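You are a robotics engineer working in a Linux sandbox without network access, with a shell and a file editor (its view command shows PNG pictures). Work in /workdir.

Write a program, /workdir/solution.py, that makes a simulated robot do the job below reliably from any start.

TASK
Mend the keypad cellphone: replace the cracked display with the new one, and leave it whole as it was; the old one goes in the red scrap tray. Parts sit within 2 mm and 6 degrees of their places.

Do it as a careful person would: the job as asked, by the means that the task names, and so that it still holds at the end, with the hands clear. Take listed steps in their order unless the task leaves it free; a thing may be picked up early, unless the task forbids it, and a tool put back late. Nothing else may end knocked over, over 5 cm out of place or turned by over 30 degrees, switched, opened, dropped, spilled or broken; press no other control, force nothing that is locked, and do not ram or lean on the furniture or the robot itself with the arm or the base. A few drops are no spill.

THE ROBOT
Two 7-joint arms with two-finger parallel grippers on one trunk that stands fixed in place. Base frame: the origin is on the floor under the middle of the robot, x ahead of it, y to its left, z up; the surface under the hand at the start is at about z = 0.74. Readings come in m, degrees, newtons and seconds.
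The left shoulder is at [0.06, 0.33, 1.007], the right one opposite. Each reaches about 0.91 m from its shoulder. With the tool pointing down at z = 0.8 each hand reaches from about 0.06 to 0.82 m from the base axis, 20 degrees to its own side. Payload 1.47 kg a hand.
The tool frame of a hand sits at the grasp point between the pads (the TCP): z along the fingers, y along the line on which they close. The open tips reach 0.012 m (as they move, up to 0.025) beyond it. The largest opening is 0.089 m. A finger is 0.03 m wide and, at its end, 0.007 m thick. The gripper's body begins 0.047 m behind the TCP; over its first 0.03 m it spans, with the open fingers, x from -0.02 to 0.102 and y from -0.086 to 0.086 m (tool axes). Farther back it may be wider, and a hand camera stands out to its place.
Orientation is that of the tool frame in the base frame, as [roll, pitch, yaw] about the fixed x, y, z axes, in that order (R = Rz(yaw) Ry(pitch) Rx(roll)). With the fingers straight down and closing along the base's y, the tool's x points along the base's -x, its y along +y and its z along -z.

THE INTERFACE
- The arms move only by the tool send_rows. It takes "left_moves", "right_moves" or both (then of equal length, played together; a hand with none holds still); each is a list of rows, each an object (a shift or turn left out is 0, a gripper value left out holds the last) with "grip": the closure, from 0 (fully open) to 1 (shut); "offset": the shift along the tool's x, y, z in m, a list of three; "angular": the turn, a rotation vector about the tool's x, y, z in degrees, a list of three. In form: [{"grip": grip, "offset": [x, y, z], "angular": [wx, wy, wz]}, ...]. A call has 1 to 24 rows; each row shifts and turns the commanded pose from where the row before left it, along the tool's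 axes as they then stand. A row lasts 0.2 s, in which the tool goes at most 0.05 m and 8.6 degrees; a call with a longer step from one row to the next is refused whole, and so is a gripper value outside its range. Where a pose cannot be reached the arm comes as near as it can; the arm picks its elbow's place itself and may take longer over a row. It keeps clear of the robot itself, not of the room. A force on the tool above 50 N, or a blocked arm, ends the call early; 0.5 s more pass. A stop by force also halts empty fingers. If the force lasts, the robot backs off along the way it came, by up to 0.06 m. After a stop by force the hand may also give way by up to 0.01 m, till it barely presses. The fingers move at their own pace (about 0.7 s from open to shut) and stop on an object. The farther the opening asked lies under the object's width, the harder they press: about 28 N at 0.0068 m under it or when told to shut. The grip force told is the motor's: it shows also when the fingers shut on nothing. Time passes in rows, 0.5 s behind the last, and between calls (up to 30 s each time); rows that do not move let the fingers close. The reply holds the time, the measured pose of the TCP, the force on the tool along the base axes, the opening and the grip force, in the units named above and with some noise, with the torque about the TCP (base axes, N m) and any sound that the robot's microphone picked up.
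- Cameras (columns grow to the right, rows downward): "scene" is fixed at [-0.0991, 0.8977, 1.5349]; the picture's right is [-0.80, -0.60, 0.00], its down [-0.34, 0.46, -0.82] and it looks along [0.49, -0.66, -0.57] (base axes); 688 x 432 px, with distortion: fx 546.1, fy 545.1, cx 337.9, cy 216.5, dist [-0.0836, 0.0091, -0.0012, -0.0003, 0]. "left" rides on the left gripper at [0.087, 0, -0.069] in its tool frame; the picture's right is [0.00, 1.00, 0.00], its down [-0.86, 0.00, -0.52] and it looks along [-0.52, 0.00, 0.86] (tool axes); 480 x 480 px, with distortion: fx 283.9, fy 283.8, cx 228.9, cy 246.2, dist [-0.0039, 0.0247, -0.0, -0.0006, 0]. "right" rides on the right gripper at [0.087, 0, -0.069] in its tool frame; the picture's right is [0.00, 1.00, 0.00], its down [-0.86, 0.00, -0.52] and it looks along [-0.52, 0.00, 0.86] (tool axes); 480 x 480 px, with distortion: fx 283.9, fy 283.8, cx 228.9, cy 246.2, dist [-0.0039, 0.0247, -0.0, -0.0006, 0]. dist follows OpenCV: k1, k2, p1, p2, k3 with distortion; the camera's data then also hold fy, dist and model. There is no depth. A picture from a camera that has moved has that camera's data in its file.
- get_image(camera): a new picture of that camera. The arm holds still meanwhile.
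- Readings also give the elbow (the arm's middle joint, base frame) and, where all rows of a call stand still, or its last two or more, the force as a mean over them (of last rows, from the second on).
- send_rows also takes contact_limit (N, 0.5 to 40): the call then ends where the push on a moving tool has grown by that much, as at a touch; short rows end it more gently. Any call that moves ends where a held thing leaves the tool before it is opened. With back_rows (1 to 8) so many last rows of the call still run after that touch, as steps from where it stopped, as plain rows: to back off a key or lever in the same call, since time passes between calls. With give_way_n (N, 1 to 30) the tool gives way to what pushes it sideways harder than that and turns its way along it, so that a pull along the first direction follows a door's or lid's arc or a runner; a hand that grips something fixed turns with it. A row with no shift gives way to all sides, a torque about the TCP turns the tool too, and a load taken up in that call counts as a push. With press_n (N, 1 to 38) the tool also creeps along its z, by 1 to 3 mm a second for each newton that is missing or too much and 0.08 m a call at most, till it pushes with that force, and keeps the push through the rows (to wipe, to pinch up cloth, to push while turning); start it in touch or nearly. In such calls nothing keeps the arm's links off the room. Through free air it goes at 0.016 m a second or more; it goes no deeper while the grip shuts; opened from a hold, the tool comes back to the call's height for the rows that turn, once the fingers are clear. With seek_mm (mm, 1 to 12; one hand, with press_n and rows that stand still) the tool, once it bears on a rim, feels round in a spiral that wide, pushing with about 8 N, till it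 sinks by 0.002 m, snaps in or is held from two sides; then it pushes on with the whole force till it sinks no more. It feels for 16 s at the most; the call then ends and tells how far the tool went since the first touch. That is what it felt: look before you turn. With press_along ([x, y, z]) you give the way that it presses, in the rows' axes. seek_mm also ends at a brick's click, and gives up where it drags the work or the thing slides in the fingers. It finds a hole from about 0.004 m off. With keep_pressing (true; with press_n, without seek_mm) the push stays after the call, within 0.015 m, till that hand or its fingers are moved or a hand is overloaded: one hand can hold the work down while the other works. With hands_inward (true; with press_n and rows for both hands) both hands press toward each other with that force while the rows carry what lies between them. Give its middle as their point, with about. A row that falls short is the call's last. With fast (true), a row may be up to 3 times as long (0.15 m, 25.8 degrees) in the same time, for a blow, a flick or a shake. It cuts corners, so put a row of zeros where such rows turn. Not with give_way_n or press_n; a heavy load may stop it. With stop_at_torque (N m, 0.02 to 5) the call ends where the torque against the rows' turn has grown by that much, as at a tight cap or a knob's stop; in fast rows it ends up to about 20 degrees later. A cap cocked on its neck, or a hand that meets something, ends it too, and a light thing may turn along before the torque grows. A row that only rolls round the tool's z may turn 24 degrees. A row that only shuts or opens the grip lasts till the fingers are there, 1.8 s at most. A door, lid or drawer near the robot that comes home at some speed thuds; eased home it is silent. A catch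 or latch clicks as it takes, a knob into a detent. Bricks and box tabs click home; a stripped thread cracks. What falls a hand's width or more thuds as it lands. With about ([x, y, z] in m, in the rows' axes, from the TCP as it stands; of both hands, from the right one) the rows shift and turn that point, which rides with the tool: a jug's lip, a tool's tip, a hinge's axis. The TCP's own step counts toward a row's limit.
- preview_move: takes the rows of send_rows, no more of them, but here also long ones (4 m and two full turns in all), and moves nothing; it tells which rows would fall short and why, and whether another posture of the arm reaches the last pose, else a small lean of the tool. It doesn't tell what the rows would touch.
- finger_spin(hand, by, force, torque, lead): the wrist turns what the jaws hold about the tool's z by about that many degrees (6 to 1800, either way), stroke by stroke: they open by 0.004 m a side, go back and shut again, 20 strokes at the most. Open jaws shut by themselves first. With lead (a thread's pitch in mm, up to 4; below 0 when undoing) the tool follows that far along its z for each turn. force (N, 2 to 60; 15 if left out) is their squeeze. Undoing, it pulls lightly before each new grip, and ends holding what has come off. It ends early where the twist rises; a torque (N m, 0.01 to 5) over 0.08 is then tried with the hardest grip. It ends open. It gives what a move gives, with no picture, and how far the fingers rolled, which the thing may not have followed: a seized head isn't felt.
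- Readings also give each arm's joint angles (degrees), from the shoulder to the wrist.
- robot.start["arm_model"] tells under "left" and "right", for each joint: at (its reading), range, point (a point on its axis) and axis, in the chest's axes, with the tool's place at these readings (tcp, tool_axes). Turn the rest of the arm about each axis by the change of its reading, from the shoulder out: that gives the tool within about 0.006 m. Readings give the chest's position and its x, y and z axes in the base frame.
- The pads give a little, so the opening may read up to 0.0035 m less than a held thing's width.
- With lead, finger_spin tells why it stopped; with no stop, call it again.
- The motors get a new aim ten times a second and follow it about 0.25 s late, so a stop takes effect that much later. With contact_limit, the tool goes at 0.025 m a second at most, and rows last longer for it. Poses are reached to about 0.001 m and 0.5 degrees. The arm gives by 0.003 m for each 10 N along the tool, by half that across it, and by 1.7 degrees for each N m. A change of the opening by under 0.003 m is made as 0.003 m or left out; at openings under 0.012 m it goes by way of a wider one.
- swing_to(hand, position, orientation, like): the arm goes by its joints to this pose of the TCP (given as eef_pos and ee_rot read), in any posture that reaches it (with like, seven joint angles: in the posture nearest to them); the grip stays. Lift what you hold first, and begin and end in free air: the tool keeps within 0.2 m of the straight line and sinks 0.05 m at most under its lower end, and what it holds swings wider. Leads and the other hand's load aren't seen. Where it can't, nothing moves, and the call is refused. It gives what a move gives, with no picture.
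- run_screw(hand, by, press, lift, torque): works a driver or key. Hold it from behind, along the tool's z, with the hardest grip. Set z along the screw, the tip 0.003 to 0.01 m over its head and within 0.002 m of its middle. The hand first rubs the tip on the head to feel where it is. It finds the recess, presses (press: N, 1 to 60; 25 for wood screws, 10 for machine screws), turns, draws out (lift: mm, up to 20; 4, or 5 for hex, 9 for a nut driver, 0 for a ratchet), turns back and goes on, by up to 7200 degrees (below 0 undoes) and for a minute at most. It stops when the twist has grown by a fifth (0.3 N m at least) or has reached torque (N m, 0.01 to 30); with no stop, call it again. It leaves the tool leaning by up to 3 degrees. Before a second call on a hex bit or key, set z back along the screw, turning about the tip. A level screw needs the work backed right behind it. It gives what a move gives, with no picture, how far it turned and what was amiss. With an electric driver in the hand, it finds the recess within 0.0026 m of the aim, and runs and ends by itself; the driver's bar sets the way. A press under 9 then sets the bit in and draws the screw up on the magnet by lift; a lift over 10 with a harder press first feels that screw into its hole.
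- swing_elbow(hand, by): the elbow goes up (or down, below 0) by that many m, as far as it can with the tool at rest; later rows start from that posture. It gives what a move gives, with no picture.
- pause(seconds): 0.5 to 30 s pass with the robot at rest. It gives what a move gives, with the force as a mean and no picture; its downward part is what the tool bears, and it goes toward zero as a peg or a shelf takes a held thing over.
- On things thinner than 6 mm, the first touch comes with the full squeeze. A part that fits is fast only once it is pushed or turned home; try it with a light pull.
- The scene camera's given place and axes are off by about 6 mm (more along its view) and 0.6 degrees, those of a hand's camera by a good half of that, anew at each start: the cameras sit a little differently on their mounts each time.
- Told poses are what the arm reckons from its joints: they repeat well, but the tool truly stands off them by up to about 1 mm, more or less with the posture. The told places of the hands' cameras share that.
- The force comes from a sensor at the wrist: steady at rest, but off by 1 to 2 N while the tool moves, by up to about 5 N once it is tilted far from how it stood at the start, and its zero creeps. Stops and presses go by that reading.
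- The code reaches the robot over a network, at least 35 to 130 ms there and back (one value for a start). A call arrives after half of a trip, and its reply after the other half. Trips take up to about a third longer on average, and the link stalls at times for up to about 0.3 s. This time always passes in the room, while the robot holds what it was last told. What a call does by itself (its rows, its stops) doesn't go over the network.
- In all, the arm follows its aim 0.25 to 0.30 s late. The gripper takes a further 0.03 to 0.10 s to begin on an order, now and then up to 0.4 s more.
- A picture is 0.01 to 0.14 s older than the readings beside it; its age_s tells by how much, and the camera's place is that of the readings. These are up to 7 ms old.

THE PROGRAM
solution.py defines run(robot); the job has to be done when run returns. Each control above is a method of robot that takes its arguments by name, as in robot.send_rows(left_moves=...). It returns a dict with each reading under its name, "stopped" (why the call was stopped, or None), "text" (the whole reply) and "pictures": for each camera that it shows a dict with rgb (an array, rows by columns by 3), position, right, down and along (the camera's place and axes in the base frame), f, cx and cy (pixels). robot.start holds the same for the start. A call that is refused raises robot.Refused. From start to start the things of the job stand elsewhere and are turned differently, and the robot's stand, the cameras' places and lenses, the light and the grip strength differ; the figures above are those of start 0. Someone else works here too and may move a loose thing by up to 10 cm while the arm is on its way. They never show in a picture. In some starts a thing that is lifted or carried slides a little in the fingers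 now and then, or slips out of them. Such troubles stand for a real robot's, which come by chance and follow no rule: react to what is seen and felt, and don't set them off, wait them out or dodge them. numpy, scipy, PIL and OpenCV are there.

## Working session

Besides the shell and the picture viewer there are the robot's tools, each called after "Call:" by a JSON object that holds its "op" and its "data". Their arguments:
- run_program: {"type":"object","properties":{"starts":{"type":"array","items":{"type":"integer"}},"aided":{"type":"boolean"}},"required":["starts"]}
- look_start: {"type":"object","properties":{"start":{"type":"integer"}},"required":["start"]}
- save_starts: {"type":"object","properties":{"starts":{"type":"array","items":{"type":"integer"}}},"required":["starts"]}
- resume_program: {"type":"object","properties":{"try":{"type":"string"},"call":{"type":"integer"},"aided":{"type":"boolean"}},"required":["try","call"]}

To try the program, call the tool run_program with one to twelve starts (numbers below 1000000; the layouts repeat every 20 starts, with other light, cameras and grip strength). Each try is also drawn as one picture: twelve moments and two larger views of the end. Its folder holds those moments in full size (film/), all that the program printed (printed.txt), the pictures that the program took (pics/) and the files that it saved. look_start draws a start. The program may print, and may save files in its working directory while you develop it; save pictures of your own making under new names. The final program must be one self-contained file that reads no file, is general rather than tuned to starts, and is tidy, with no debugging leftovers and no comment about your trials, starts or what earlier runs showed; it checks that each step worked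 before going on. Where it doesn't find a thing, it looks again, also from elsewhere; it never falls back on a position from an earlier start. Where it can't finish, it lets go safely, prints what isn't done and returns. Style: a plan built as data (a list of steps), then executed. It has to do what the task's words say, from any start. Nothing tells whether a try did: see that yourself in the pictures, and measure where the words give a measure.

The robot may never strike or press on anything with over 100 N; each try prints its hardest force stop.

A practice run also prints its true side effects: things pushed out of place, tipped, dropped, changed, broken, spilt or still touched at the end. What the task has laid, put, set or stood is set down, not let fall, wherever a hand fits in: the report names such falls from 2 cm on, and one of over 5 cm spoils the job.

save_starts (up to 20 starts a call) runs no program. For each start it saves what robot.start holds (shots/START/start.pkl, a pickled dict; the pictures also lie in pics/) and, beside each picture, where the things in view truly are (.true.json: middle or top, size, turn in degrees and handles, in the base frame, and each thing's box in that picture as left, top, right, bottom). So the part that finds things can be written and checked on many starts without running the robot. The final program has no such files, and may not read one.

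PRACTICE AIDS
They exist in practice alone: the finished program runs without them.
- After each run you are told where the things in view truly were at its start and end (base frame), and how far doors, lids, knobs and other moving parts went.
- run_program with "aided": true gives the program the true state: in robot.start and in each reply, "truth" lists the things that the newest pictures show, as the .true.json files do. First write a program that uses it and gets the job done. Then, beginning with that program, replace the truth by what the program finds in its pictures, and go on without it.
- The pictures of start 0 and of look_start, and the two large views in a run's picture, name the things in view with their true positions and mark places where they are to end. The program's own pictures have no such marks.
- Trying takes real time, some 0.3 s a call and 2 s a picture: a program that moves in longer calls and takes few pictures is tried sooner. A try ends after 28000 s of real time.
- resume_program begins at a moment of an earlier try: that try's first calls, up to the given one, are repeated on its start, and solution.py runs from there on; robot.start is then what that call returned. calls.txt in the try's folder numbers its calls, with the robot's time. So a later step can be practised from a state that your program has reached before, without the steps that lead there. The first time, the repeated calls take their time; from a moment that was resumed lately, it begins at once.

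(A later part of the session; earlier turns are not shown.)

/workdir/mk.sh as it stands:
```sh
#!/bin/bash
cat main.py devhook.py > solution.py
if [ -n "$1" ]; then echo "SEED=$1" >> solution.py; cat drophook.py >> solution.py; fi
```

Call:
{"op": "run_program", "data": {"starts": [120,141,162,183,204,225,246,267,288,309]}}

```text
start 120: the program ran to its end; ended at 426 s after 281 calls; force stops 0; side effects: none; picture: runs/045_start120/film.png
truly, at the start (base frame, m): new display middle [0.343, 0.19, 0.755], turned -85.0 degrees; steel display retainer middle [0.458, 0.043, 0.775], turned -90.0 degrees; blue keypad cover middle [0.458, 0.017, 0.777], turned -90.0 degrees; cracked display middle [0.458, 0.043, 0.775], turned -90.0 degrees; red scrap tray top [0.463, -0.151, 0.744], turned -90.0 degrees; red scrap tray middle [0.463, -0.151, 0.752], turned -90.0 degrees; screen spray bottle middle [0.473, 0.33, 0.797], turned -90.0 degrees; small parts board middle [0.415, 0.196, 0.746], turned -85.0 degrees; black spray nozzle middle [0.393, 0.335, 0.748], turned 90.0 degrees; teal spray cap middle [0.328, 0.332, 0.758], turned 90.0 degrees; keypad cellphone leaflet middle [0.696, 0.097, 0.873], turned -89.0 degrees
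truly, at the end (base frame, m): new display middle [0.458, 0.043, 0.775], turned -90.0 degrees; steel display retainer middle [0.458, 0.043, 0.775], turned -90.0 degrees; blue keypad cover middle [0.458, 0.017, 0.777], turned -90.0 degrees; cracked display middle [0.464, -0.152, 0.746], turned -90.0 degrees; red scrap tray top [0.463, -0.151, 0.744], turned -90.0 degrees; small parts board middle [0.415, 0.196, 0.746], turned -85.0 degrees; keypad cellphone leaflet middle [0.696, 0.097, 0.873], turned -89.0 degrees; red scrap tray middle [0.463, -0.151, 0.752], turned -90.0 degrees; screen spray bottle middle [0.473, 0.33, 0.797], turned -90.0 degrees; black spray nozzle middle [0.393, 0.335, 0.748], turned 90.0 degrees; teal spray cap middle [0.328, 0.332, 0.758], turned 90.0 degrees
take off the retainer: the retainer slipped out of the fingers
The phone is mended.

start 141: the program ran to its end; ended at 380 s after 299 calls; force stops 0; side effects: none; picture: runs/045_start141/film.png
truly, at the start (base frame, m): new display middle [0.489, 0.165, 0.755], turned -90.0 degrees; blue keypad cover middle [0.558, -0.033, 0.777], turned -90.0 degrees; cracked display middle [0.558, -0.007, 0.775], turned -90.0 degrees; red scrap tray top [0.563, -0.201, 0.744], turned -90.0 degrees; screen spray bottle middle [0.573, 0.28, 0.797], turned -90.0 degrees; teal spray cap middle [0.428, 0.282, 0.758], turned 90.0 degrees; black spray nozzle middle [0.493, 0.285, 0.748], turned 90.0 degrees; small parts board middle [0.561, 0.165, 0.746], turned -90.0 degrees; red scrap tray middle [0.563, -0.201, 0.752], turned -90.0 degrees
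truly, at the end (base frame, m): new display middle [0.558, -0.006, 0.775], turned -90.0 degrees; steel display retainer middle [0.558, -0.007, 0.775], turned -90.0 degrees; blue keypad cover middle [0.558, -0.033, 0.777], turned -90.0 degrees; cracked display middle [0.564, -0.201, 0.746], turned -90.0 degrees; red scrap tray top [0.563, -0.201, 0.744], turned -90.0 degrees; small parts board middle [0.561, 0.165, 0.746], turned -90.0 degrees; red scrap tray middle [0.563, -0.201, 0.752], turned -90.0 degrees; keypad cellphone leaflet middle [0.82, -0.012, 0.873], turned -100.0 degrees; screen spray bottle middle [0.573, 0.28, 0.797], turned -90.0 degrees; black spray nozzle middle [0.493, 0.285, 0.748], turned 90.0 degrees; teal spray cap middle [0.428, 0.282, 0.758], turned 90.0 degrees
The phone is mended.

start 162: the program ran to its end; ended at 401 s after 301 calls; force stops 0; side effects: none; picture: runs/045_start162/film.png
truly, at the start (base frame, m): new display middle [0.639, 0.175, 0.755], turned -133.0 degrees; blue keypad cover middle [0.583, -0.064, 0.777], turned -135.0 degrees; cracked display middle [0.602, -0.046, 0.775], turned -135.0 degrees; red scrap tray top [0.468, -0.187, 0.744], turned -135.0 degrees; red scrap tray middle [0.468, -0.187, 0.752], turned -135.0 degrees; keypad cellphone leaflet middle [0.761, -0.265, 0.873], turned -142.0 degrees
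truly, at the end (base frame, m): new display middle [0.602, -0.046, 0.775], turned -135.0 degrees; steel display retainer middle [0.602, -0.046, 0.775], turned -135.0 degrees; blue keypad cover middle [0.583, -0.064, 0.777], turned -135.0 degrees; cracked display middle [0.468, -0.187, 0.746], turned -135.0 degrees; red scrap tray top [0.468, -0.187, 0.744], turned -135.0 degrees; small parts board middle [0.691, 0.126, 0.746], turned -133.0 degrees; red scrap tray middle [0.468, -0.187, 0.752], turned -135.0 degrees; keypad cellphone leaflet middle [0.761, -0.265, 0.873], turned -142.0 degrees; screen spray bottle middle [0.815, 0.146, 0.797], turned -135.0 degrees; black spray nozzle middle [0.762, 0.206, 0.748], turned 45.0 degrees; teal spray cap middle [0.714, 0.25, 0.758], turned 45.0 degrees
measure the phone: the hand didn't get where it should (out of reach)
The phone is mended.

start 183: the program ran to its end; ended at 365 s after 279 calls; force stops 0; side effects: none; picture: runs/045_start183/film.png
truly, at the start (base frame, m): new display middle [0.354, 0.188, 0.755], turned -93.0 degrees; steel display retainer middle [0.408, 0.043, 0.775], turned -90.0 degrees; blue keypad cover middle [0.408, 0.017, 0.777], turned -90.0 degrees; cracked display middle [0.408, 0.043, 0.775], turned -90.0 degrees; red scrap tray top [0.413, -0.151, 0.744], turned -90.0 degrees; red scrap tray middle [0.413, -0.151, 0.752], turned -90.0 degrees; screen spray bottle middle [0.423, 0.33, 0.797], turned -90.0 degrees; small parts board middle [0.425, 0.183, 0.746], turned -93.0 degrees; black spray nozzle middle [0.343, 0.335, 0.748], turned 90.0 degrees; keypad cellphone leaflet middle [0.664, 0.081, 0.873], turned -92.0 degrees; teal spray cap middle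 [0.278, 0.332, 0.758], turned 90.0 degrees
truly, at the end (base frame, m): new display middle [0.408, 0.043, 0.775], turned -90.0 degrees; steel display retainer middle [0.408, 0.043, 0.775], turned -90.0 degrees; blue keypad cover middle [0.408, 0.017, 0.777], turned -90.0 degrees; cracked display middle [0.413, -0.151, 0.746], turned -90.0 degrees; red scrap tray top [0.413, -0.151, 0.744], turned -90.0 degrees; small parts board middle [0.425, 0.183, 0.746], turned -93.0 degrees; keypad cellphone leaflet middle [0.664, 0.081, 0.873], turned -92.0 degrees; red scrap tray middle [0.413, -0.151, 0.752], turned -90.0 degrees; screen spray bottle middle [0.423, 0.33, 0.797], turned -90.0 degrees; black spray nozzle middle [0.343, 0.335, 0.748], turned 90.0 degrees; teal spray cap middle [0.278, 0.332, 0.758], turned 90.0 degrees
The phone is mended.

start 204: the program ran to its end; ended at 486 s after 365 calls; force stops 0; side effects: none; picture: runs/045_start204/film.png
truly, at the start (base frame, m): new display middle [0.355, 0.175, 0.755], turned -88.0 degrees; steel display retainer middle [0.508, 0.043, 0.775], turned -90.0 degrees; blue keypad cover middle [0.508, 0.017, 0.777], turned -90.0 degrees; cracked display middle [0.508, 0.043, 0.775], turned -90.0 degrees; red scrap tray top [0.513, -0.151, 0.744], turned -90.0 degrees; screen spray bottle middle [0.523, 0.33, 0.797], turned -90.0 degrees; small parts board middle [0.427, 0.178, 0.746], turned -88.0 degrees; teal spray cap middle [0.378, 0.332, 0.758], turned 90.0 degrees; black spray nozzle middle [0.443, 0.335, 0.748], turned 90.0 degrees; red scrap tray middle [0.513, -0.151, 0.752], turned -90.0 degrees; keypad cellphone leaflet middle [0.758, 0.036, 0.873], turned -86.0 degrees
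truly, at the end (base frame, m): new display middle [0.508, 0.043, 0.775], turned -90.0 degrees; steel display retainer middle [0.508, 0.043, 0.775], turned -90.0 degrees; blue keypad cover middle [0.508, 0.017, 0.777], turned -90.0 degrees; cracked display middle [0.514, -0.151, 0.746], turned -90.0 degrees; red scrap tray top [0.513, -0.151, 0.744], turned -90.0 degrees; small parts board middle [0.427, 0.178, 0.746], turned -88.0 degrees; keypad cellphone leaflet middle [0.758, 0.036, 0.873], turned -86.0 degrees; red scrap tray middle [0.513, -0.151, 0.752], turned -90.0 degrees; screen spray bottle middle [0.523, 0.33, 0.797], turned -90.0 degrees; black spray nozzle middle [0.443, 0.335, 0.748], turned 90.0 degrees; teal spray cap middle [0.378, 0.332, 0.758], turned 90.0 degrees
snap on the retainer: the retainer slipped out of the fingers
The phone is mended.

start 225: the program ran to its end; ended at 387 s after 296 calls; force stops 0; side effects: none; picture: runs/045_start225/film.png
truly, at the start (base frame, m): new display middle [0.323, 0.197, 0.755], turned -85.0 degrees; steel display retainer middle [0.408, 0.043, 0.775], turned -90.0 degrees; blue keypad cover middle [0.408, 0.017, 0.777], turned -90.0 degrees; cracked display middle [0.408, 0.043, 0.775], turned -90.0 degrees; red scrap tray top [0.413, -0.151, 0.744], turned -90.0 degrees; screen spray bottle middle [0.423, 0.33, 0.797], turned -90.0 degrees; small parts board middle [0.395, 0.204, 0.746], turned -85.0 degrees; red scrap tray middle [0.413, -0.151, 0.752], turned -90.0 degrees; black spray nozzle middle [0.343, 0.335, 0.748], turned 90.0 degrees; teal spray cap middle [0.278, 0.332, 0.758], turned 90.0 degrees; keypad cellphone leaflet middle [0.67, 0.01, 0.873],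 turned -85.0 degrees
truly, at the end (base frame, m): new display middle [0.408, 0.043, 0.775], turned -90.0 degrees; steel display retainer middle [0.408, 0.043, 0.775], turned -90.0 degrees; blue keypad cover middle [0.408, 0.017, 0.777], turned -90.0 degrees; cracked display middle [0.414, -0.151, 0.746], turned -90.0 degrees; red scrap tray top [0.413, -0.151, 0.744], turned -90.0 degrees; small parts board middle [0.395, 0.204, 0.746], turned -85.0 degrees; red scrap tray middle [0.413, -0.151, 0.752], turned -90.0 degrees; keypad cellphone leaflet middle [0.67, 0.01, 0.873], turned -85.0 degrees; screen spray bottle middle [0.423, 0.33, 0.797], turned -90.0 degrees; black spray nozzle middle [0.343, 0.335, 0.748], turned 90.0 degrees; teal spray cap middle [0.278, 0.332, 0.758], turned 90.0 degrees
take off the retainer: the retainer slipped out of the fingers
The phone is mended.

start 246: the program ran to its end; ended at 470 s after 331 calls; force stops 0; side effects: none; picture: runs/045_start246/film.png
truly, at the start (base frame, m): new display middle [0.297, 0.115, 0.755], turned -73.0 degrees; steel display retainer middle [0.408, -0.007, 0.775], turned -90.0 degrees; blue keypad cover middle [0.408, -0.033, 0.777], turned -90.0 degrees; cracked display middle [0.408, -0.007, 0.775], turned -90.0 degrees; red scrap tray top [0.413, -0.201, 0.744], turned -90.0 degrees; screen spray bottle middle [0.423, 0.28, 0.797], turned -90.0 degrees; small parts board middle [0.366, 0.136, 0.746], turned -73.0 degrees; red scrap tray middle [0.413, -0.201, 0.752], turned -90.0 degrees; keypad cellphone leaflet middle [0.65, 0.043, 0.873], turned -92.0 degrees; black spray nozzle middle [0.343, 0.285, 0.748], turned 90.0 degrees; teal spray cap middle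 [0.278, 0.282, 0.758], turned 90.0 degrees
truly, at the end (base frame, m): new display middle [0.408, -0.007, 0.775], turned -90.0 degrees; steel display retainer middle [0.408, -0.007, 0.775], turned -90.0 degrees; blue keypad cover middle [0.408, -0.033, 0.777], turned -90.0 degrees; cracked display middle [0.413, -0.2, 0.746], turned -90.0 degrees; red scrap tray top [0.413, -0.201, 0.744], turned -90.0 degrees; small parts board middle [0.366, 0.136, 0.746], turned -73.0 degrees; keypad cellphone leaflet middle [0.65, 0.043, 0.873], turned -92.0 degrees; red scrap tray middle [0.413, -0.201, 0.752], turned -90.0 degrees; screen spray bottle middle [0.423, 0.28, 0.797], turned -90.0 degrees; black spray nozzle middle [0.343, 0.285, 0.748], turned 90.0 degrees; teal spray cap middle [0.278, 0.282, 0.758], turned 90.0 degrees
snap on the cover: the cover slipped out of the fingers
The phone is mended.

start 267: the program ran to its end; ended at 370 s after 279 calls; force stops 0; side effects: none; picture: runs/045_start267/film.png
truly, at the start (base frame, m): new display middle [0.392, 0.274, 0.755], turned -97.0 degrees; steel display retainer middle [0.458, 0.093, 0.775], turned -90.0 degrees; blue keypad cover middle [0.458, 0.067, 0.777], turned -90.0 degrees; cracked display middle [0.458, 0.093, 0.775], turned -90.0 degrees; red scrap tray top [0.463, -0.101, 0.744], turned -90.0 degrees; screen spray bottle middle [0.473, 0.38, 0.797], turned -90.0 degrees; small parts board middle [0.463, 0.266, 0.746], turned -97.0 degrees; red scrap tray middle [0.463, -0.101, 0.752], turned -90.0 degrees; teal spray cap middle [0.328, 0.382, 0.758], turned 90.0 degrees; black spray nozzle middle [0.393, 0.385, 0.748], turned 90.0 degrees; keypad cellphone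 leaflet middle [0.708, 0.115, 0.873], turned -88.0 degrees
truly, at the end (base frame, m): new display middle [0.458, 0.093, 0.775], turned -90.0 degrees; steel display retainer middle [0.458, 0.093, 0.775], turned -90.0 degrees; blue keypad cover middle [0.458, 0.067, 0.777], turned -90.0 degrees; cracked display middle [0.464, -0.1, 0.746], turned -90.0 degrees; red scrap tray top [0.463, -0.101, 0.744], turned -90.0 degrees; small parts board middle [0.463, 0.266, 0.746], turned -97.0 degrees; keypad cellphone leaflet middle [0.708, 0.115, 0.873], turned -88.0 degrees; red scrap tray middle [0.463, -0.101, 0.752], turned -90.0 degrees; screen spray bottle middle [0.473, 0.38, 0.797], turned -90.0 degrees; black spray nozzle middle [0.393, 0.385, 0.748], turned 90.0 degrees; teal spray cap middle [0.328, 0.382, 0.758], turned 90.0 degrees
The phone is mended.

start 288: the program ran to its end; ended at 368 s after 292 calls; force stops 0; side effects: none; picture: runs/045_start288/film.png
truly, at the start (base frame, m): new display middle [0.382, 0.139, 0.755], turned -88.0 degrees; steel display retainer middle [0.458, -0.007, 0.775], turned -90.0 degrees; blue keypad cover middle [0.458, -0.033, 0.777], turned -90.0 degrees; cracked display middle [0.458, -0.007, 0.775], turned -90.0 degrees; red scrap tray top [0.463, -0.201, 0.744], turned -90.0 degrees; screen spray bottle middle [0.473, 0.28, 0.797], turned -90.0 degrees; small parts board middle [0.454, 0.141, 0.746], turned -88.0 degrees; black spray nozzle middle [0.393, 0.285, 0.748], turned 90.0 degrees; teal spray cap middle [0.328, 0.282, 0.758], turned 90.0 degrees; red scrap tray middle [0.463, -0.201, 0.752], turned -90.0 degrees; keypad cellphone leaflet middle [0.725, -0.045, 0.873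], turned -98.0 degrees
truly, at the end (base frame, m): new display middle [0.458, -0.007, 0.775], turned -90.0 degrees; steel display retainer middle [0.458, -0.007, 0.775], turned -90.0 degrees; blue keypad cover middle [0.458, -0.033, 0.777], turned -90.0 degrees; cracked display middle [0.462, -0.2, 0.746], turned -89.0 degrees; red scrap tray top [0.463, -0.201, 0.744], turned -90.0 degrees; small parts board middle [0.454, 0.141, 0.746], turned -88.0 degrees; red scrap tray middle [0.463, -0.201, 0.752], turned -90.0 degrees; keypad cellphone leaflet middle [0.725, -0.045, 0.873], turned -98.0 degrees; screen spray bottle middle [0.473, 0.28, 0.797], turned -90.0 degrees; black spray nozzle middle [0.393, 0.285, 0.748], turned 90.0 degrees; teal spray cap middle [0.328, 0.282, 0.758], turned 90.0 degrees
The phone is mended.

start 309: the program ran to its end; ended at 638 s after 440 calls; force stops 0; side effects: none; picture: runs/045_start309/film.png
truly, at the start (base frame, m): new display middle [0.34, 0.078, 0.755], turned -79.0 degrees; steel display retainer middle [0.408, -0.057, 0.775], turned -90.0 degrees; blue keypad cover middle [0.408, -0.083, 0.777], turned -90.0 degrees; cracked display middle [0.408, -0.057, 0.775], turned -90.0 degrees; red scrap tray top [0.413, -0.251, 0.744], turned -90.0 degrees; screen spray bottle middle [0.423, 0.23, 0.797], turned -90.0 degrees; red scrap tray middle [0.413, -0.251, 0.752], turned -90.0 degrees; small parts board middle [0.41, 0.092, 0.746], turned -79.0 degrees; teal spray cap middle [0.278, 0.232, 0.758], turned 90.0 degrees; black spray nozzle middle [0.343, 0.235, 0.748], turned 90.0 degrees; keypad cellphone leaflet middle [0.669, -0.038, 0.873], turned -82.0 degrees
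truly, at the end (base frame, m): new display middle [0.408, -0.057, 0.775], turned -90.0 degrees; steel display retainer middle [0.408, -0.057, 0.775], turned -90.0 degrees; blue keypad cover middle [0.408, -0.083, 0.777], turned -90.0 degrees; cracked display middle [0.413, -0.251, 0.746], turned -90.0 degrees; red scrap tray top [0.413, -0.251, 0.744], turned -90.0 degrees; small parts board middle [0.41, 0.092, 0.746], turned -79.0 degrees; red scrap tray middle [0.413, -0.251, 0.752], turned -90.0 degrees; keypad cellphone leaflet middle [0.669, -0.038, 0.873], turned -82.0 degrees; screen spray bottle middle [0.423, 0.23, 0.797], turned -90.0 degrees; black spray nozzle middle [0.343, 0.235, 0.748], turned 90.0 degrees; teal spray cap middle [0.278, 0.232, 0.758], turned 90.0 degrees
take off the cover: the cover slipped out of the fingers
snap on the retainer: the retainer slipped out of the fingers
snap on the retainer: the retainer has been moved
The phone is mended.
```

```bash
cd /workdir && grep -n "log(\|pickle\|truth" solution.py | cut -c1-80; head -42 runs/045_start162/calls.txt | cut -c1-200; ls runs/045_start162 runs/045_start162/pics | head -30
```

```text
358:    grey = np.log(np.maximum(image.mean(2), 0) + 30)
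366:    return np.std(np.log(np.maximum(image, 0) + 20)) < 0.07
372:    colour = np.log(np.maximum(view.sample(view.project(apply(pose, rim))[No
496:        image = np.log(np.maximum(cv2.GaussianBlur(image, (0, 0), 0.8), 0) +
1 3.2 s send_rows
2 8.6 s send_rows
3 9.3 s send_rows
4 11.4 s send_rows
5 12.8 s send_rows
6 12.9 s get_image
7 18.0 s send_rows
8 19.8 s send_rows
9 19.9 s get_image
10 22.2 s send_rows
11 23.8 s send_rows
12 23.8 s get_image
13 27.5 s send_rows
14 27.6 s get_image
15 29.4 s send_rows
16 30.6 s send_rows
17 30.7 s get_image
18 31.6 s send_rows
19 32.9 s send_rows
20 33.0 s get_image
21 34.3 s send_rows
22 35.1 s send_rows
23 36.3 s send_rows
24 40.6 s send_rows
25 41.8 s send_rows
26 43.0 s send_rows
27 45.2 s send_rows
28 47.4 s send_rows
29 47.4 s get_image
30 49.8 s send_rows
31 49.9 s get_image
32 57.7 s send_rows
33 60.1 s send_rows
34 61.3 s send_rows
35 61.4 s get_image
36 64.6 s send_rows
37 68.0 s send_rows
38 69.6 s send_rows
39 70.8 s send_rows
40 70.8 s get_image
41 72.1 s send_rows
42 73.8 s send_rows
runs/045_start162:
calls.txt
film
film.png
pics
printed.txt
solution.py

runs/045_start162/pics:
000_left.json
000_left.png
000_right.json
000_right.png
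000_scene.json
000_scene.png
007_left.json
007_left.png
011_left.json
011_left.png
015_left.json
015_left.png
017_left.json
017_left.png
021_left.json
021_left.png
024_left.json
024_left.png
036_left.json
036_left.png
038_left.json
```

Call:
{"op": "run_program", "data": {"starts": [330,351,372,393,414,435,456,477,498,519]}}

```text
start 330: the program ran to its end; ended at 417 s after 294 calls; force stops 0; side effects: none; picture: runs/046_start330/film.png
truly, at the start (base frame, m): new display middle [0.274, 0.175, 0.755], turned -82.0 degrees; blue keypad cover middle [0.408, 0.017, 0.777], turned -90.0 degrees; cracked display middle [0.408, 0.043, 0.775], turned -90.0 degrees; red scrap tray top [0.413, -0.151, 0.744], turned -90.0 degrees; screen spray bottle middle [0.423, 0.33, 0.797], turned -90.0 degrees; black spray nozzle middle [0.343, 0.335, 0.748], turned 90.0 degrees; keypad cellphone leaflet middle [0.667, 0.058, 0.873], turned -92.0 degrees; red scrap tray middle [0.413, -0.151, 0.752], turned -90.0 degrees; small parts board middle [0.345, 0.185, 0.746], turned -82.0 degrees; teal spray cap middle [0.278, 0.332, 0.758], turned 90.0 degrees
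truly, at the end (base frame, m): new display middle [0.408, 0.043, 0.775], turned -90.0 degrees; steel display retainer middle [0.408, 0.043, 0.775], turned -90.0 degrees; blue keypad cover middle [0.408, 0.017, 0.777], turned -90.0 degrees; cracked display middle [0.414, -0.151, 0.746], turned -90.0 degrees; red scrap tray top [0.413, -0.151, 0.744], turned -90.0 degrees; small parts board middle [0.345, 0.185, 0.746], turned -82.0 degrees; keypad cellphone leaflet middle [0.667, 0.058, 0.873], turned -92.0 degrees; red scrap tray middle [0.413, -0.151, 0.752], turned -90.0 degrees; screen spray bottle middle [0.423, 0.33, 0.797], turned -90.0 degrees; black spray nozzle middle [0.343, 0.335, 0.748], turned 90.0 degrees; teal spray cap middle [0.278, 0.332, 0.758], turned 90.0 degrees
The phone is mended.

start 351: the program ran to its end; ended at 497 s after 340 calls; force stops 0; side effects: none; picture: runs/046_start351/film.png
truly, at the start (base frame, m): new display middle [0.366, 0.179, 0.755], turned -101.0 degrees; steel display retainer middle [0.408, 0.043, 0.775], turned -90.0 degrees; blue keypad cover middle [0.408, 0.017, 0.777], turned -90.0 degrees; cracked display middle [0.408, 0.043, 0.775], turned -90.0 degrees; red scrap tray top [0.413, -0.151, 0.744], turned -90.0 degrees; red scrap tray middle [0.413, -0.151, 0.752], turned -90.0 degrees; screen spray bottle middle [0.423, 0.33, 0.797], turned -90.0 degrees; small parts board middle [0.437, 0.166, 0.746], turned -101.0 degrees; black spray nozzle middle [0.343, 0.335, 0.748], turned 90.0 degrees; teal spray cap middle [0.278, 0.332, 0.758], turned 90.0 degrees; keypad cellphone leaflet middle [0.686, 0.019, 0.873], turned -89.0 degrees
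truly, at the end (base frame, m): new display middle [0.408, 0.043, 0.775], turned -90.0 degrees; steel display retainer middle [0.408, 0.043, 0.775], turned -90.0 degrees; blue keypad cover middle [0.408, 0.017, 0.777], turned -90.0 degrees; cracked display middle [0.414, -0.15, 0.746], turned -90.0 degrees; red scrap tray top [0.413, -0.151, 0.744], turned -90.0 degrees; small parts board middle [0.437, 0.166, 0.746], turned -101.0 degrees; red scrap tray middle [0.413, -0.151, 0.752], turned -90.0 degrees; keypad cellphone leaflet middle [0.686, 0.019, 0.873], turned -89.0 degrees; screen spray bottle middle [0.423, 0.33, 0.797], turned -90.0 degrees
take off the cover: the cover slipped out of the fingers
snap on the retainer: the retainer has been moved
The phone is mended.

start 372: the program ran to its end; ended at 362 s after 271 calls; force stops 0; side effects: none; picture: runs/046_start372/film.png
truly, at the start (base frame, m): new display middle [0.337, 0.106, 0.755], turned -91.0 degrees; steel display retainer middle [0.408, -0.057, 0.775], turned -90.0 degrees; blue keypad cover middle [0.408, -0.083, 0.777], turned -90.0 degrees; cracked display middle [0.408, -0.057, 0.775], turned -90.0 degrees; red scrap tray top [0.293, -0.055, 0.744], turned -139.0 degrees; screen spray bottle middle [0.423, 0.23, 0.797], turned -90.0 degrees; small parts board middle [0.409, 0.104, 0.746], turned -91.0 degrees; black spray nozzle middle [0.343, 0.235, 0.748], turned 90.0 degrees; teal spray cap middle [0.278, 0.232, 0.758], turned 90.0 degrees; keypad cellphone leaflet middle [0.665, -0.056, 0.873], turned -94.0 degrees; red scrap tray middle [0.293, -0.055, 0.752], turned -139.0 degrees
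truly, at the end (base frame, m): new display middle [0.408, -0.057, 0.775], turned -90.0 degrees; steel display retainer middle [0.408, -0.057, 0.775], turned -90.0 degrees; blue keypad cover middle [0.408, -0.083, 0.777], turned -90.0 degrees; cracked display middle [0.293, -0.054, 0.746], turned -140.0 degrees; red scrap tray top [0.293, -0.055, 0.744], turned -139.0 degrees; red scrap tray middle [0.293, -0.055, 0.752], turned -139.0 degrees; small parts board middle [0.409, 0.104, 0.746], turned -91.0 degrees; keypad cellphone leaflet middle [0.665, -0.056, 0.873], turned -94.0 degrees; screen spray bottle middle [0.423, 0.23, 0.797], turned -90.0 degrees; black spray nozzle middle [0.343, 0.235, 0.748], turned 90.0 degrees; teal spray cap middle [0.278, 0.232, 0.758], turned 90.0 degrees
The phone is mended.

start 393: the program ran to its end; ended at 494 s after 335 calls; force stops 0; side effects: none; picture: runs/046_start393/film.png
truly, at the start (base frame, m): blue keypad cover middle [0.408, 0.017, 0.777], turned -90.0 degrees; cracked display middle [0.408, 0.043, 0.775], turned -90.0 degrees; red scrap tray top [0.413, -0.151, 0.744], turned -90.0 degrees; red scrap tray middle [0.413, -0.151, 0.752], turned -90.0 degrees; screen spray bottle middle [0.423, 0.33, 0.797], turned -90.0 degrees; keypad cellphone leaflet middle [0.686, 0.012, 0.873], turned -94.0 degrees; small parts board middle [0.348, 0.183, 0.746], turned -102.0 degrees; teal spray cap middle [0.278, 0.332, 0.758], turned 90.0 degrees
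truly, at the end (base frame, m): new display middle [0.408, 0.043, 0.775], turned -90.0 degrees; steel display retainer middle [0.408, 0.043, 0.775], turned -90.0 degrees; blue keypad cover middle [0.408, 0.017, 0.777], turned -90.0 degrees; small parts board middle [0.348, 0.183, 0.746], turned -102.0 degrees; red scrap tray middle [0.413, -0.151, 0.752], turned -90.0 degrees; keypad cellphone leaflet middle [0.686, 0.012, 0.873], turned -94.0 degrees; screen spray bottle middle [0.423, 0.33, 0.797], turned -90.0 degrees; black spray nozzle middle [0.343, 0.335, 0.748], turned 90.0 degrees; teal spray cap middle [0.278, 0.332, 0.758], turned 90.0 degrees
The phone is mended.

start 414: the program ran to its end; ended at 398 s after 312 calls; force stops 0; side effects: none; picture: runs/046_start414/film.png
truly, at the start (base frame, m): new display middle [0.313, 0.22, 0.755], turned -74.0 degrees; steel display retainer middle [0.408, 0.093, 0.775], turned -90.0 degrees; blue keypad cover middle [0.408, 0.067, 0.777], turned -90.0 degrees; cracked display middle [0.408, 0.093, 0.775], turned -90.0 degrees; red scrap tray top [0.413, -0.101, 0.744], turned -90.0 degrees; red scrap tray middle [0.413, -0.101, 0.752], turned -90.0 degrees; screen spray bottle middle [0.423, 0.38, 0.797], turned -90.0 degrees; small parts board middle [0.383, 0.241, 0.746], turned -74.0 degrees; black spray nozzle middle [0.343, 0.385, 0.748], turned 90.0 degrees; teal spray cap middle [0.278, 0.382, 0.758], turned 90.0 degrees; keypad cellphone leaflet middle [0.688, 0.097, 0.873], turned -96.0 degrees
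truly, at the end (base frame, m): new display middle [0.408, 0.093, 0.775], turned -89.0 degrees; steel display retainer middle [0.408, 0.093, 0.775], turned -90.0 degrees; blue keypad cover middle [0.408, 0.067, 0.777], turned -90.0 degrees; cracked display middle [0.413, -0.101, 0.746], turned -90.0 degrees; red scrap tray top [0.413, -0.101, 0.744], turned -90.0 degrees; small parts board middle [0.383, 0.241, 0.746], turned -74.0 degrees; red scrap tray middle [0.413, -0.101, 0.752], turned -90.0 degrees; keypad cellphone leaflet middle [0.688, 0.097, 0.873], turned -96.0 degrees; screen spray bottle middle [0.423, 0.38, 0.797], turned -90.0 degrees; black spray nozzle middle [0.343, 0.385, 0.748], turned 90.0 degrees; teal spray cap middle [0.278, 0.382, 0.758], turned 90.0 degrees
The phone is mended.

start 435: the program ran to its end; ended at 396 s after 287 calls; force stops 0; side effects: none; picture: runs/046_start435/film.png
truly, at the start (base frame, m): new display middle [0.349, 0.167, 0.755], turned -80.0 degrees; steel display retainer middle [0.408, 0.043, 0.775], turned -90.0 degrees; blue keypad cover middle [0.408, 0.017, 0.777], turned -90.0 degrees; cracked display middle [0.408, 0.043, 0.775], turned -90.0 degrees; red scrap tray top [0.413, -0.151, 0.744], turned -90.0 degrees; screen spray bottle middle [0.423, 0.33, 0.797], turned -90.0 degrees; small parts board middle [0.42, 0.179, 0.746], turned -80.0 degrees; red scrap tray middle [0.413, -0.151, 0.752], turned -90.0 degrees; black spray nozzle middle [0.343, 0.335, 0.748], turned 90.0 degrees; teal spray cap middle [0.278, 0.332, 0.758], turned 90.0 degrees; keypad cellphone leaflet middle [0.667, 0.02, 0.873], turned -86.0 degrees
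truly, at the end (base frame, m): new display middle [0.408, 0.043, 0.775], turned -90.0 degrees; steel display retainer middle [0.408, 0.043, 0.775], turned -90.0 degrees; blue keypad cover middle [0.408, 0.017, 0.777], turned -90.0 degrees; cracked display middle [0.413, -0.151, 0.746], turned -90.0 degrees; red scrap tray top [0.413, -0.151, 0.744], turned -90.0 degrees; small parts board middle [0.42, 0.179, 0.746], turned -80.0 degrees; red scrap tray middle [0.413, -0.151, 0.752], turned -90.0 degrees; keypad cellphone leaflet middle [0.667, 0.02, 0.873], turned -86.0 degrees; screen spray bottle middle [0.423, 0.33, 0.797], turned -90.0 degrees; black spray nozzle middle [0.343, 0.335, 0.748], turned 90.0 degrees; teal spray cap middle [0.278, 0.332, 0.758], turned 90.0 degrees
The phone is mended.

start 456: the program ran to its end; ended at 509 s after 391 calls; force stops 0; side effects: none; picture: runs/046_start456/film.png
truly, at the start (base frame, m): new display middle [0.334, 0.266, 0.755], turned -103.0 degrees; steel display retainer middle [0.458, 0.093, 0.775], turned -90.0 degrees; blue keypad cover middle [0.458, 0.067, 0.777], turned -90.0 degrees; cracked display middle [0.458, 0.093, 0.775], turned -90.0 degrees; red scrap tray top [0.463, -0.101, 0.744], turned -90.0 degrees; screen spray bottle middle [0.473, 0.38, 0.797], turned -90.0 degrees; black spray nozzle middle [0.393, 0.385, 0.748], turned 90.0 degrees; small parts board middle [0.404, 0.249, 0.746], turned -103.0 degrees; red scrap tray middle [0.463, -0.101, 0.752], turned -90.0 degrees; teal spray cap middle [0.328, 0.382, 0.758], turned 90.0 degrees; keypad cellphone leaflet middle [0.717, 0.135, 0.873], turned -94.0 degrees
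truly, at the end (base frame, m): new display middle [0.458, 0.093, 0.775], turned -90.0 degrees; steel display retainer middle [0.458, 0.093, 0.775], turned -90.0 degrees; blue keypad cover middle [0.458, 0.067, 0.777], turned -90.0 degrees; cracked display middle [0.462, -0.101, 0.746], turned -90.0 degrees; red scrap tray top [0.463, -0.101, 0.744], turned -90.0 degrees; small parts board middle [0.404, 0.249, 0.746], turned -103.0 degrees; red scrap tray middle [0.463, -0.101, 0.752], turned -90.0 degrees; keypad cellphone leaflet middle [0.717, 0.135, 0.873], turned -94.0 degrees; screen spray bottle middle [0.473, 0.38, 0.797], turned -90.0 degrees; black spray nozzle middle [0.393, 0.385, 0.748], turned 90.0 degrees; teal spray cap middle [0.328, 0.382, 0.758], turned 90.0 degrees
snap on the retainer: the retainer has been moved
snap on the retainer: the retainer hasn't snapped home
The phone is mended.

start 477: the program ran to its end; ended at 403 s after 290 calls; force stops 0; side effects: none; picture: runs/046_start477/film.png
truly, at the start (base frame, m): new display middle [0.371, 0.199, 0.755], turned -85.0 degrees; steel display retainer middle [0.408, 0.043, 0.775], turned -90.0 degrees; blue keypad cover middle [0.408, 0.017, 0.777], turned -90.0 degrees; cracked display middle [0.408, 0.043, 0.775], turned -90.0 degrees; red scrap tray top [0.413, -0.151, 0.744], turned -90.0 degrees; red scrap tray middle [0.413, -0.151, 0.752], turned -90.0 degrees; screen spray bottle middle [0.423, 0.33, 0.797], turned -90.0 degrees; small parts board middle [0.443, 0.205, 0.746], turned -85.0 degrees; black spray nozzle middle [0.343, 0.335, 0.748], turned 90.0 degrees; teal spray cap middle [0.278, 0.332, 0.758], turned 90.0 degrees; keypad cellphone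 leaflet middle [0.699, 0.013, 0.873], turned -98.0 degrees
truly, at the end (base frame, m): new display middle [0.408, 0.043, 0.775], turned -90.0 degrees; steel display retainer middle [0.408, 0.043, 0.775], turned -90.0 degrees; blue keypad cover middle [0.408, 0.017, 0.777], turned -90.0 degrees; cracked display middle [0.413, -0.151, 0.746], turned -90.0 degrees; red scrap tray top [0.413, -0.151, 0.744], turned -90.0 degrees; small parts board middle [0.443, 0.205, 0.746], turned -85.0 degrees; red scrap tray middle [0.413, -0.151, 0.752], turned -90.0 degrees; keypad cellphone leaflet middle [0.699, 0.013, 0.873], turned -98.0 degrees; screen spray bottle middle [0.423, 0.33, 0.797], turned -90.0 degrees; black spray nozzle middle [0.343, 0.335, 0.748], turned 90.0 degrees; teal spray cap middle [0.278, 0.332, 0.758], turned 90.0 degrees
The phone is mended.

start 498: the program ran to its end; ended at 388 s after 288 calls; force stops 0; side effects: none; picture: runs/046_start498/film.png
truly, at the start (base frame, m): new display middle [0.354, 0.112, 0.755], turned -88.0 degrees; steel display retainer middle [0.458, -0.007, 0.775], turned -90.0 degrees; blue keypad cover middle [0.458, -0.033, 0.777], turned -90.0 degrees; cracked display middle [0.458, -0.007, 0.775], turned -90.0 degrees; red scrap tray top [0.463, -0.201, 0.744], turned -90.0 degrees; screen spray bottle middle [0.473, 0.28, 0.797], turned -90.0 degrees; small parts board middle [0.426, 0.114, 0.746], turned -88.0 degrees; black spray nozzle middle [0.393, 0.285, 0.748], turned 90.0 degrees; teal spray cap middle [0.328, 0.282, 0.758], turned 90.0 degrees; red scrap tray middle [0.463, -0.201, 0.752], turned -90.0 degrees; keypad cellphone leaflet middle [0.714, 0.004, 0.873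], turned -89.0 degrees
truly, at the end (base frame, m): new display middle [0.458, -0.007, 0.775], turned -90.0 degrees; steel display retainer middle [0.458, -0.007, 0.775], turned -90.0 degrees; blue keypad cover middle [0.458, -0.033, 0.777], turned -90.0 degrees; cracked display middle [0.463, -0.201, 0.746], turned -90.0 degrees; red scrap tray top [0.463, -0.201, 0.744], turned -90.0 degrees; small parts board middle [0.426, 0.114, 0.746], turned -88.0 degrees; keypad cellphone leaflet middle [0.714, 0.004, 0.873], turned -89.0 degrees; red scrap tray middle [0.463, -0.201, 0.752], turned -90.0 degrees; screen spray bottle middle [0.473, 0.28, 0.797], turned -90.0 degrees; black spray nozzle middle [0.393, 0.285, 0.748], turned 90.0 degrees; teal spray cap middle [0.328, 0.282, 0.758], turned 90.0 degrees
snap on the retainer: the retainer has been moved
The phone is mended.

start 519: the program ran to its end; ended at 68 s after 49 calls; force stops 0; side effects: none; picture: runs/046_start519/film.png
truly, at the start (base frame, m): new display middle [0.328, 0.165, 0.755], turned -99.0 degrees; steel display retainer middle [0.458, -0.007, 0.775], turned -90.0 degrees; blue keypad cover middle [0.458, -0.033, 0.777], turned -90.0 degrees; cracked display middle [0.458, -0.007, 0.775], turned -90.0 degrees; red scrap tray top [0.463, -0.201, 0.744], turned -90.0 degrees; screen spray bottle middle [0.473, 0.28, 0.797], turned -90.0 degrees; red scrap tray middle [0.463, -0.201, 0.752], turned -90.0 degrees; small parts board middle [0.399, 0.154, 0.746], turned -99.0 degrees; teal spray cap middle [0.328, 0.282, 0.758], turned 90.0 degrees; keypad cellphone leaflet middle [0.719, -0.037, 0.873], turned -85.0 degrees
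truly, at the end (base frame, m): new display middle [0.328, 0.165, 0.755], turned -99.0 degrees; steel display retainer middle [0.458, -0.007, 0.775], turned -90.0 degrees; blue keypad cover middle [0.458, -0.033, 0.777], turned -90.0 degrees; cracked display middle [0.458, -0.007, 0.775], turned -90.0 degrees; red scrap tray top [0.463, -0.201, 0.744], turned -90.0 degrees; red scrap tray middle [0.463, -0.201, 0.752], turned -90.0 degrees; keypad cellphone leaflet middle [0.719, -0.037, 0.873], turned -85.0 degrees; small parts board middle [0.399, 0.154, 0.746], turned -99.0 degrees; screen spray bottle middle [0.473, 0.28, 0.797], turned -90.0 degrees
find the new display and the scrap tray: the hand didn't get where it should (out of reach)
find the new display and the scrap tray: the hand didn't get where it should (out of reach)
find the new display and the scrap tray: the hand didn't get where it should (out of reach)
find the new display and the scrap tray: the hand didn't get where it should (out of reach)
find the new display and the scrap tray: the hand didn't get where it should (out of reach)
find the new display and the scrap tray: the hand didn't get where it should (out of reach)
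find the new display and the scrap tray: the hand didn't get where it should (out of reach)
find the new display and the scrap tray: the hand didn't get where it should (out of reach)
find the new display and the scrap tray: the hand didn't get where it should (out of reach)
find the new display and the scrap tray: the hand didn't get where it should (out of reach)
Not done: find the new display and the scrap tray; take off the cover; take off the retainer; put the cracked display in the scrap tray; lay in the new display; snap on the retainer; snap on the cover
```

```bash
cd /workdir && sed -n 18,49p runs/046_start519/calls.txt | tr '\n' ';'; ls runs/046_start393/film; ./mk.sh
```

```text
18 30.9 s get_image;19 32.2 s send_rows;20 33.1 s send_rows;21 34.3 s send_rows;22 38.2 s send_rows;23 39.4 s send_rows;24 40.7 s send_rows;25 42.5 s send_rows;26 45.9 s send_rows;27 47.0 s swing_to;28 47.9 s send_rows;29 51.3 s send_rows;30 52.1 s send_rows;31 53.0 s send_rows;32 53.8 s send_rows;33 54.7 s send_rows;34 55.5 s send_rows;35 56.3 s send_rows;36 57.2 s send_rows;37 58.0 s send_rows;38 58.9 s send_rows;39 59.7 s send_rows;40 60.5 s send_rows;41 61.4 s send_rows;42 62.2 s send_rows;43 63.0 s send_rows;44 63.9 s send_rows;45 64.8 s send_rows;46 65.6 s send_rows;47 66.5 s send_rows;48 67.3 s send_rows;49 68.2 s send_rows;00_0s.png
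01_31s.png
02_57s.png
03_84s.png
04_112s.png
05_140s.png
06_175s.png
07_220s.png
08_272s.png
09_339s.png
10_420s.png
11_494s.png
```

View /workdir/runs/046_start519/film.png

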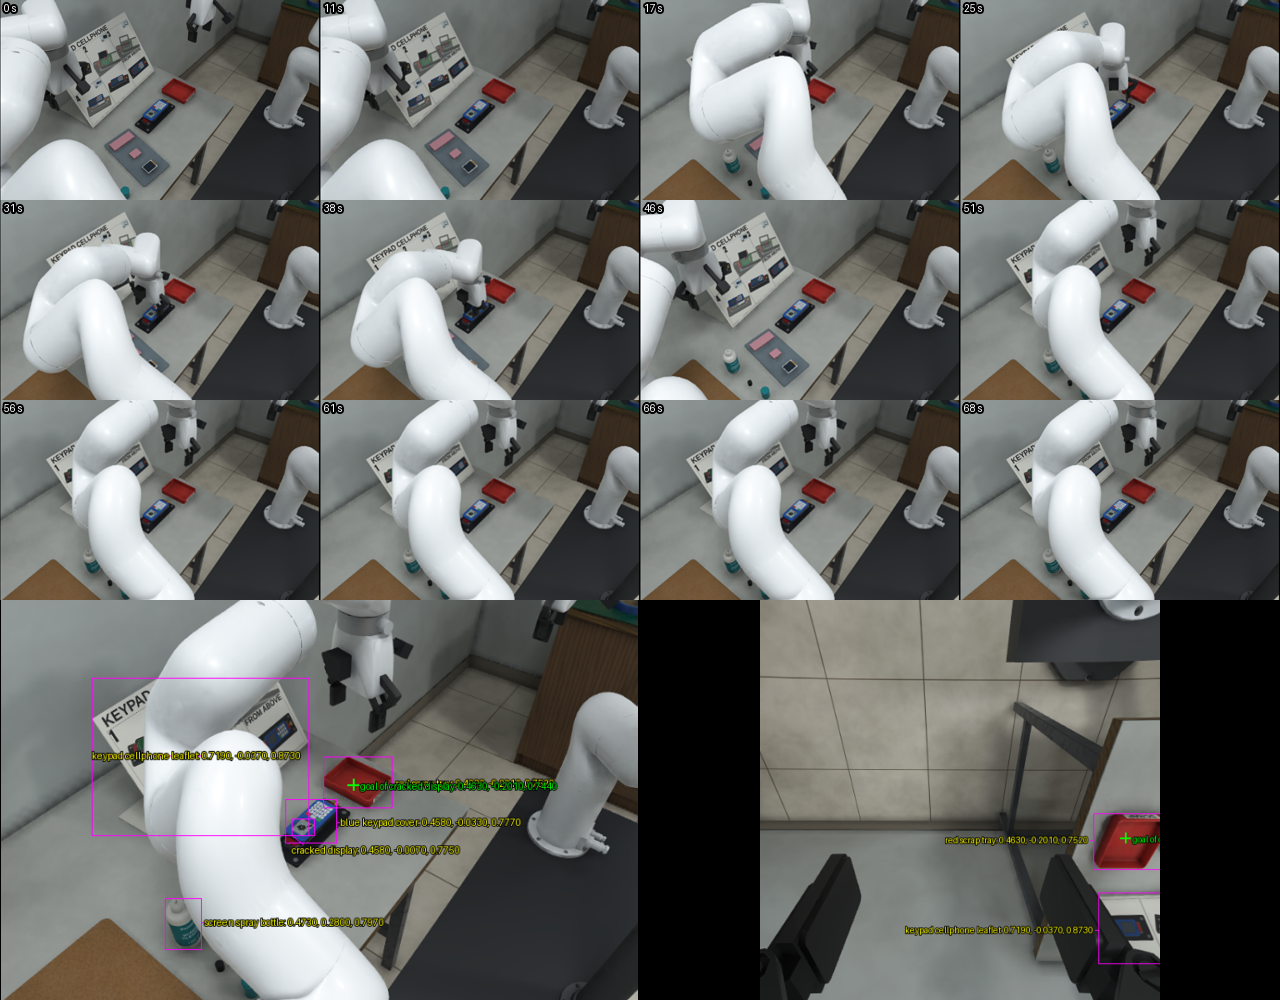

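View /workdir/runs/046_start393/film.png

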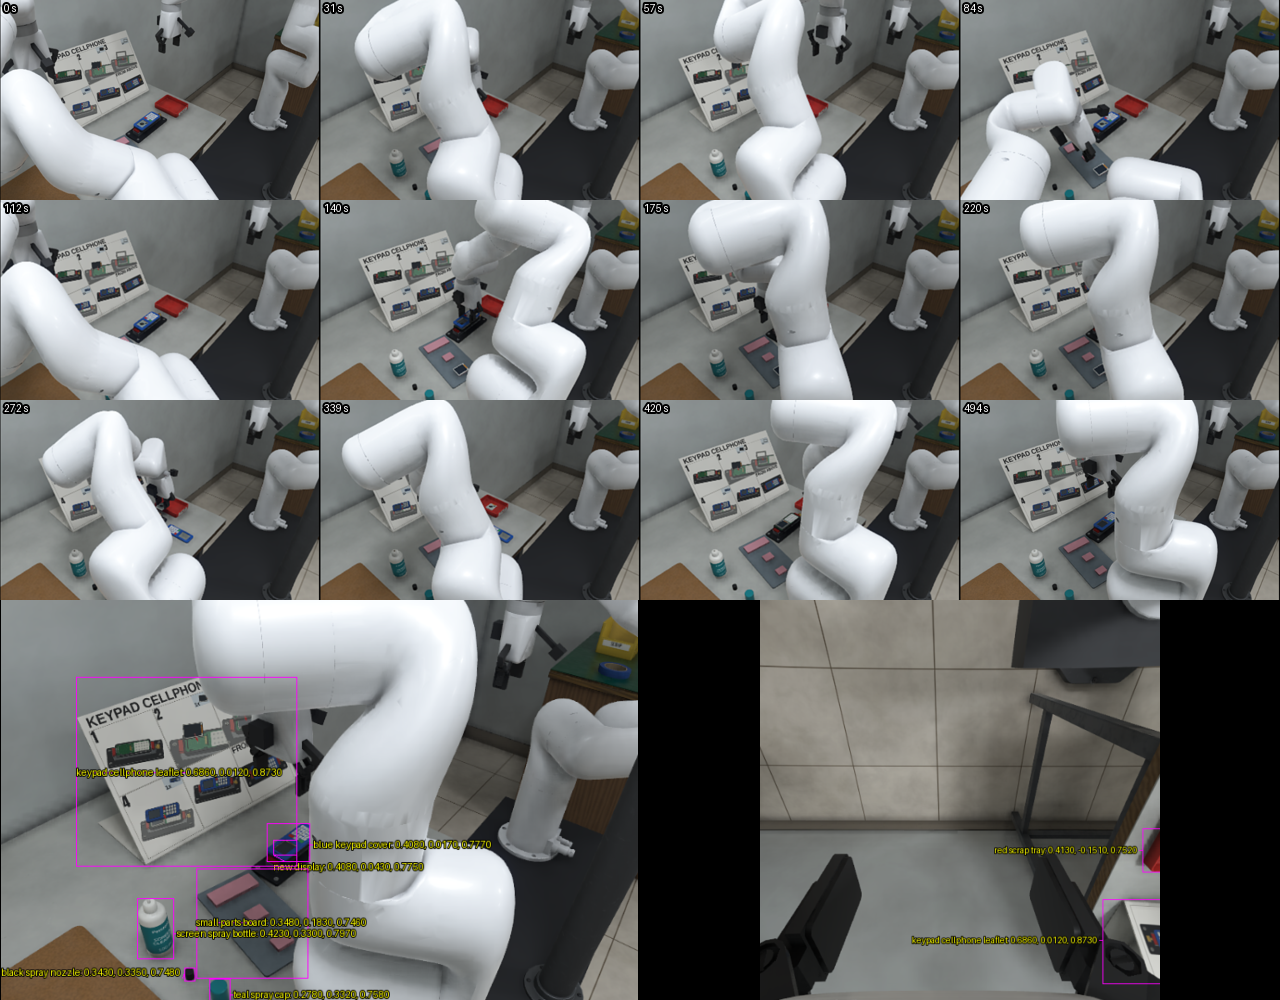

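Call:
{"op": "run_program", "data": {"starts": [519,162], "aided": true}}

```text
start 519: the program ran to its end; ended at 67 s after 49 calls; force stops 0; side effects: none; picture: runs/047_start519/film.png
truly, at the start (base frame, m): new display middle [0.328, 0.165, 0.755], turned -99.0 degrees; steel display retainer middle [0.458, -0.007, 0.775], turned -90.0 degrees; blue keypad cover middle [0.458, -0.033, 0.777], turned -90.0 degrees; cracked display middle [0.458, -0.007, 0.775], turned -90.0 degrees; red scrap tray top [0.463, -0.201, 0.744], turned -90.0 degrees; screen spray bottle middle [0.473, 0.28, 0.797], turned -90.0 degrees; red scrap tray middle [0.463, -0.201, 0.752], turned -90.0 degrees; small parts board middle [0.399, 0.154, 0.746], turned -99.0 degrees; teal spray cap middle [0.328, 0.282, 0.758], turned 90.0 degrees; keypad cellphone leaflet middle [0.719, -0.037, 0.873], turned -85.0 degrees
truly, at the end (base frame, m): new display middle [0.328, 0.165, 0.755], turned -99.0 degrees; steel display retainer middle [0.458, -0.007, 0.775], turned -90.0 degrees; blue keypad cover middle [0.458, -0.033, 0.777], turned -90.0 degrees; cracked display middle [0.458, -0.007, 0.775], turned -90.0 degrees; red scrap tray top [0.463, -0.201, 0.744], turned -90.0 degrees; red scrap tray middle [0.463, -0.201, 0.752], turned -90.0 degrees; keypad cellphone leaflet middle [0.719, -0.037, 0.873], turned -85.0 degrees; small parts board middle [0.399, 0.154, 0.746], turned -99.0 degrees
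find the new display and the scrap tray: the hand didn't get where it should (out of reach)
find the new display and the scrap tray: the hand didn't get where it should (out of reach)
find the new display and the scrap tray: the hand didn't get where it should (out of reach)
find the new display and the scrap tray: the hand didn't get where it should (out of reach)
find the new display and the scrap tray: the hand didn't get where it should (out of reach)
find the new display and the scrap tray: the hand didn't get where it should (out of reach)
find the new display and the scrap tray: the hand didn't get where it should (out of reach)
find the new display and the scrap tray: the hand didn't get where it should (out of reach)
find the new display and the scrap tray: the hand didn't get where it should (out of reach)
find the new display and the scrap tray: the hand didn't get where it should (out of reach)
Not done: find the new display and the scrap tray; take off the cover; take off the retainer; put the cracked display in the scrap tray; lay in the new display; snap on the retainer; snap on the cover

start 162: the program ran to its end; ended at 392 s after 294 calls; force stops 0; side effects: none; picture: runs/047_start162/film.png
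truly, at the start (base frame, m): new display middle [0.639, 0.175, 0.755], turned -133.0 degrees; blue keypad cover middle [0.583, -0.064, 0.777], turned -135.0 degrees; cracked display middle [0.602, -0.046, 0.775], turned -135.0 degrees; red scrap tray top [0.468, -0.187, 0.744], turned -135.0 degrees; red scrap tray middle [0.468, -0.187, 0.752], turned -135.0 degrees; keypad cellphone leaflet middle [0.761, -0.265, 0.873], turned -142.0 degrees
truly, at the end (base frame, m): new display middle [0.602, -0.046, 0.775], turned -135.0 degrees; steel display retainer middle [0.602, -0.046, 0.775], turned -135.0 degrees; blue keypad cover middle [0.583, -0.064, 0.777], turned -135.0 degrees; cracked display middle [0.468, -0.187, 0.746], turned -135.0 degrees; red scrap tray top [0.468, -0.187, 0.744], turned -135.0 degrees; small parts board middle [0.691, 0.126, 0.746], turned -133.0 degrees; red scrap tray middle [0.468, -0.187, 0.752], turned -135.0 degrees; keypad cellphone leaflet middle [0.761, -0.265, 0.873], turned -142.0 degrees; screen spray bottle middle [0.815, 0.146, 0.797], turned -135.0 degrees; black spray nozzle middle [0.762, 0.206, 0.748], turned 45.0 degrees; teal spray cap middle [0.714, 0.25, 0.758], turned 45.0 degrees
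measure the phone: the hand didn't get where it should (out of reach)
The phone is mended.
```

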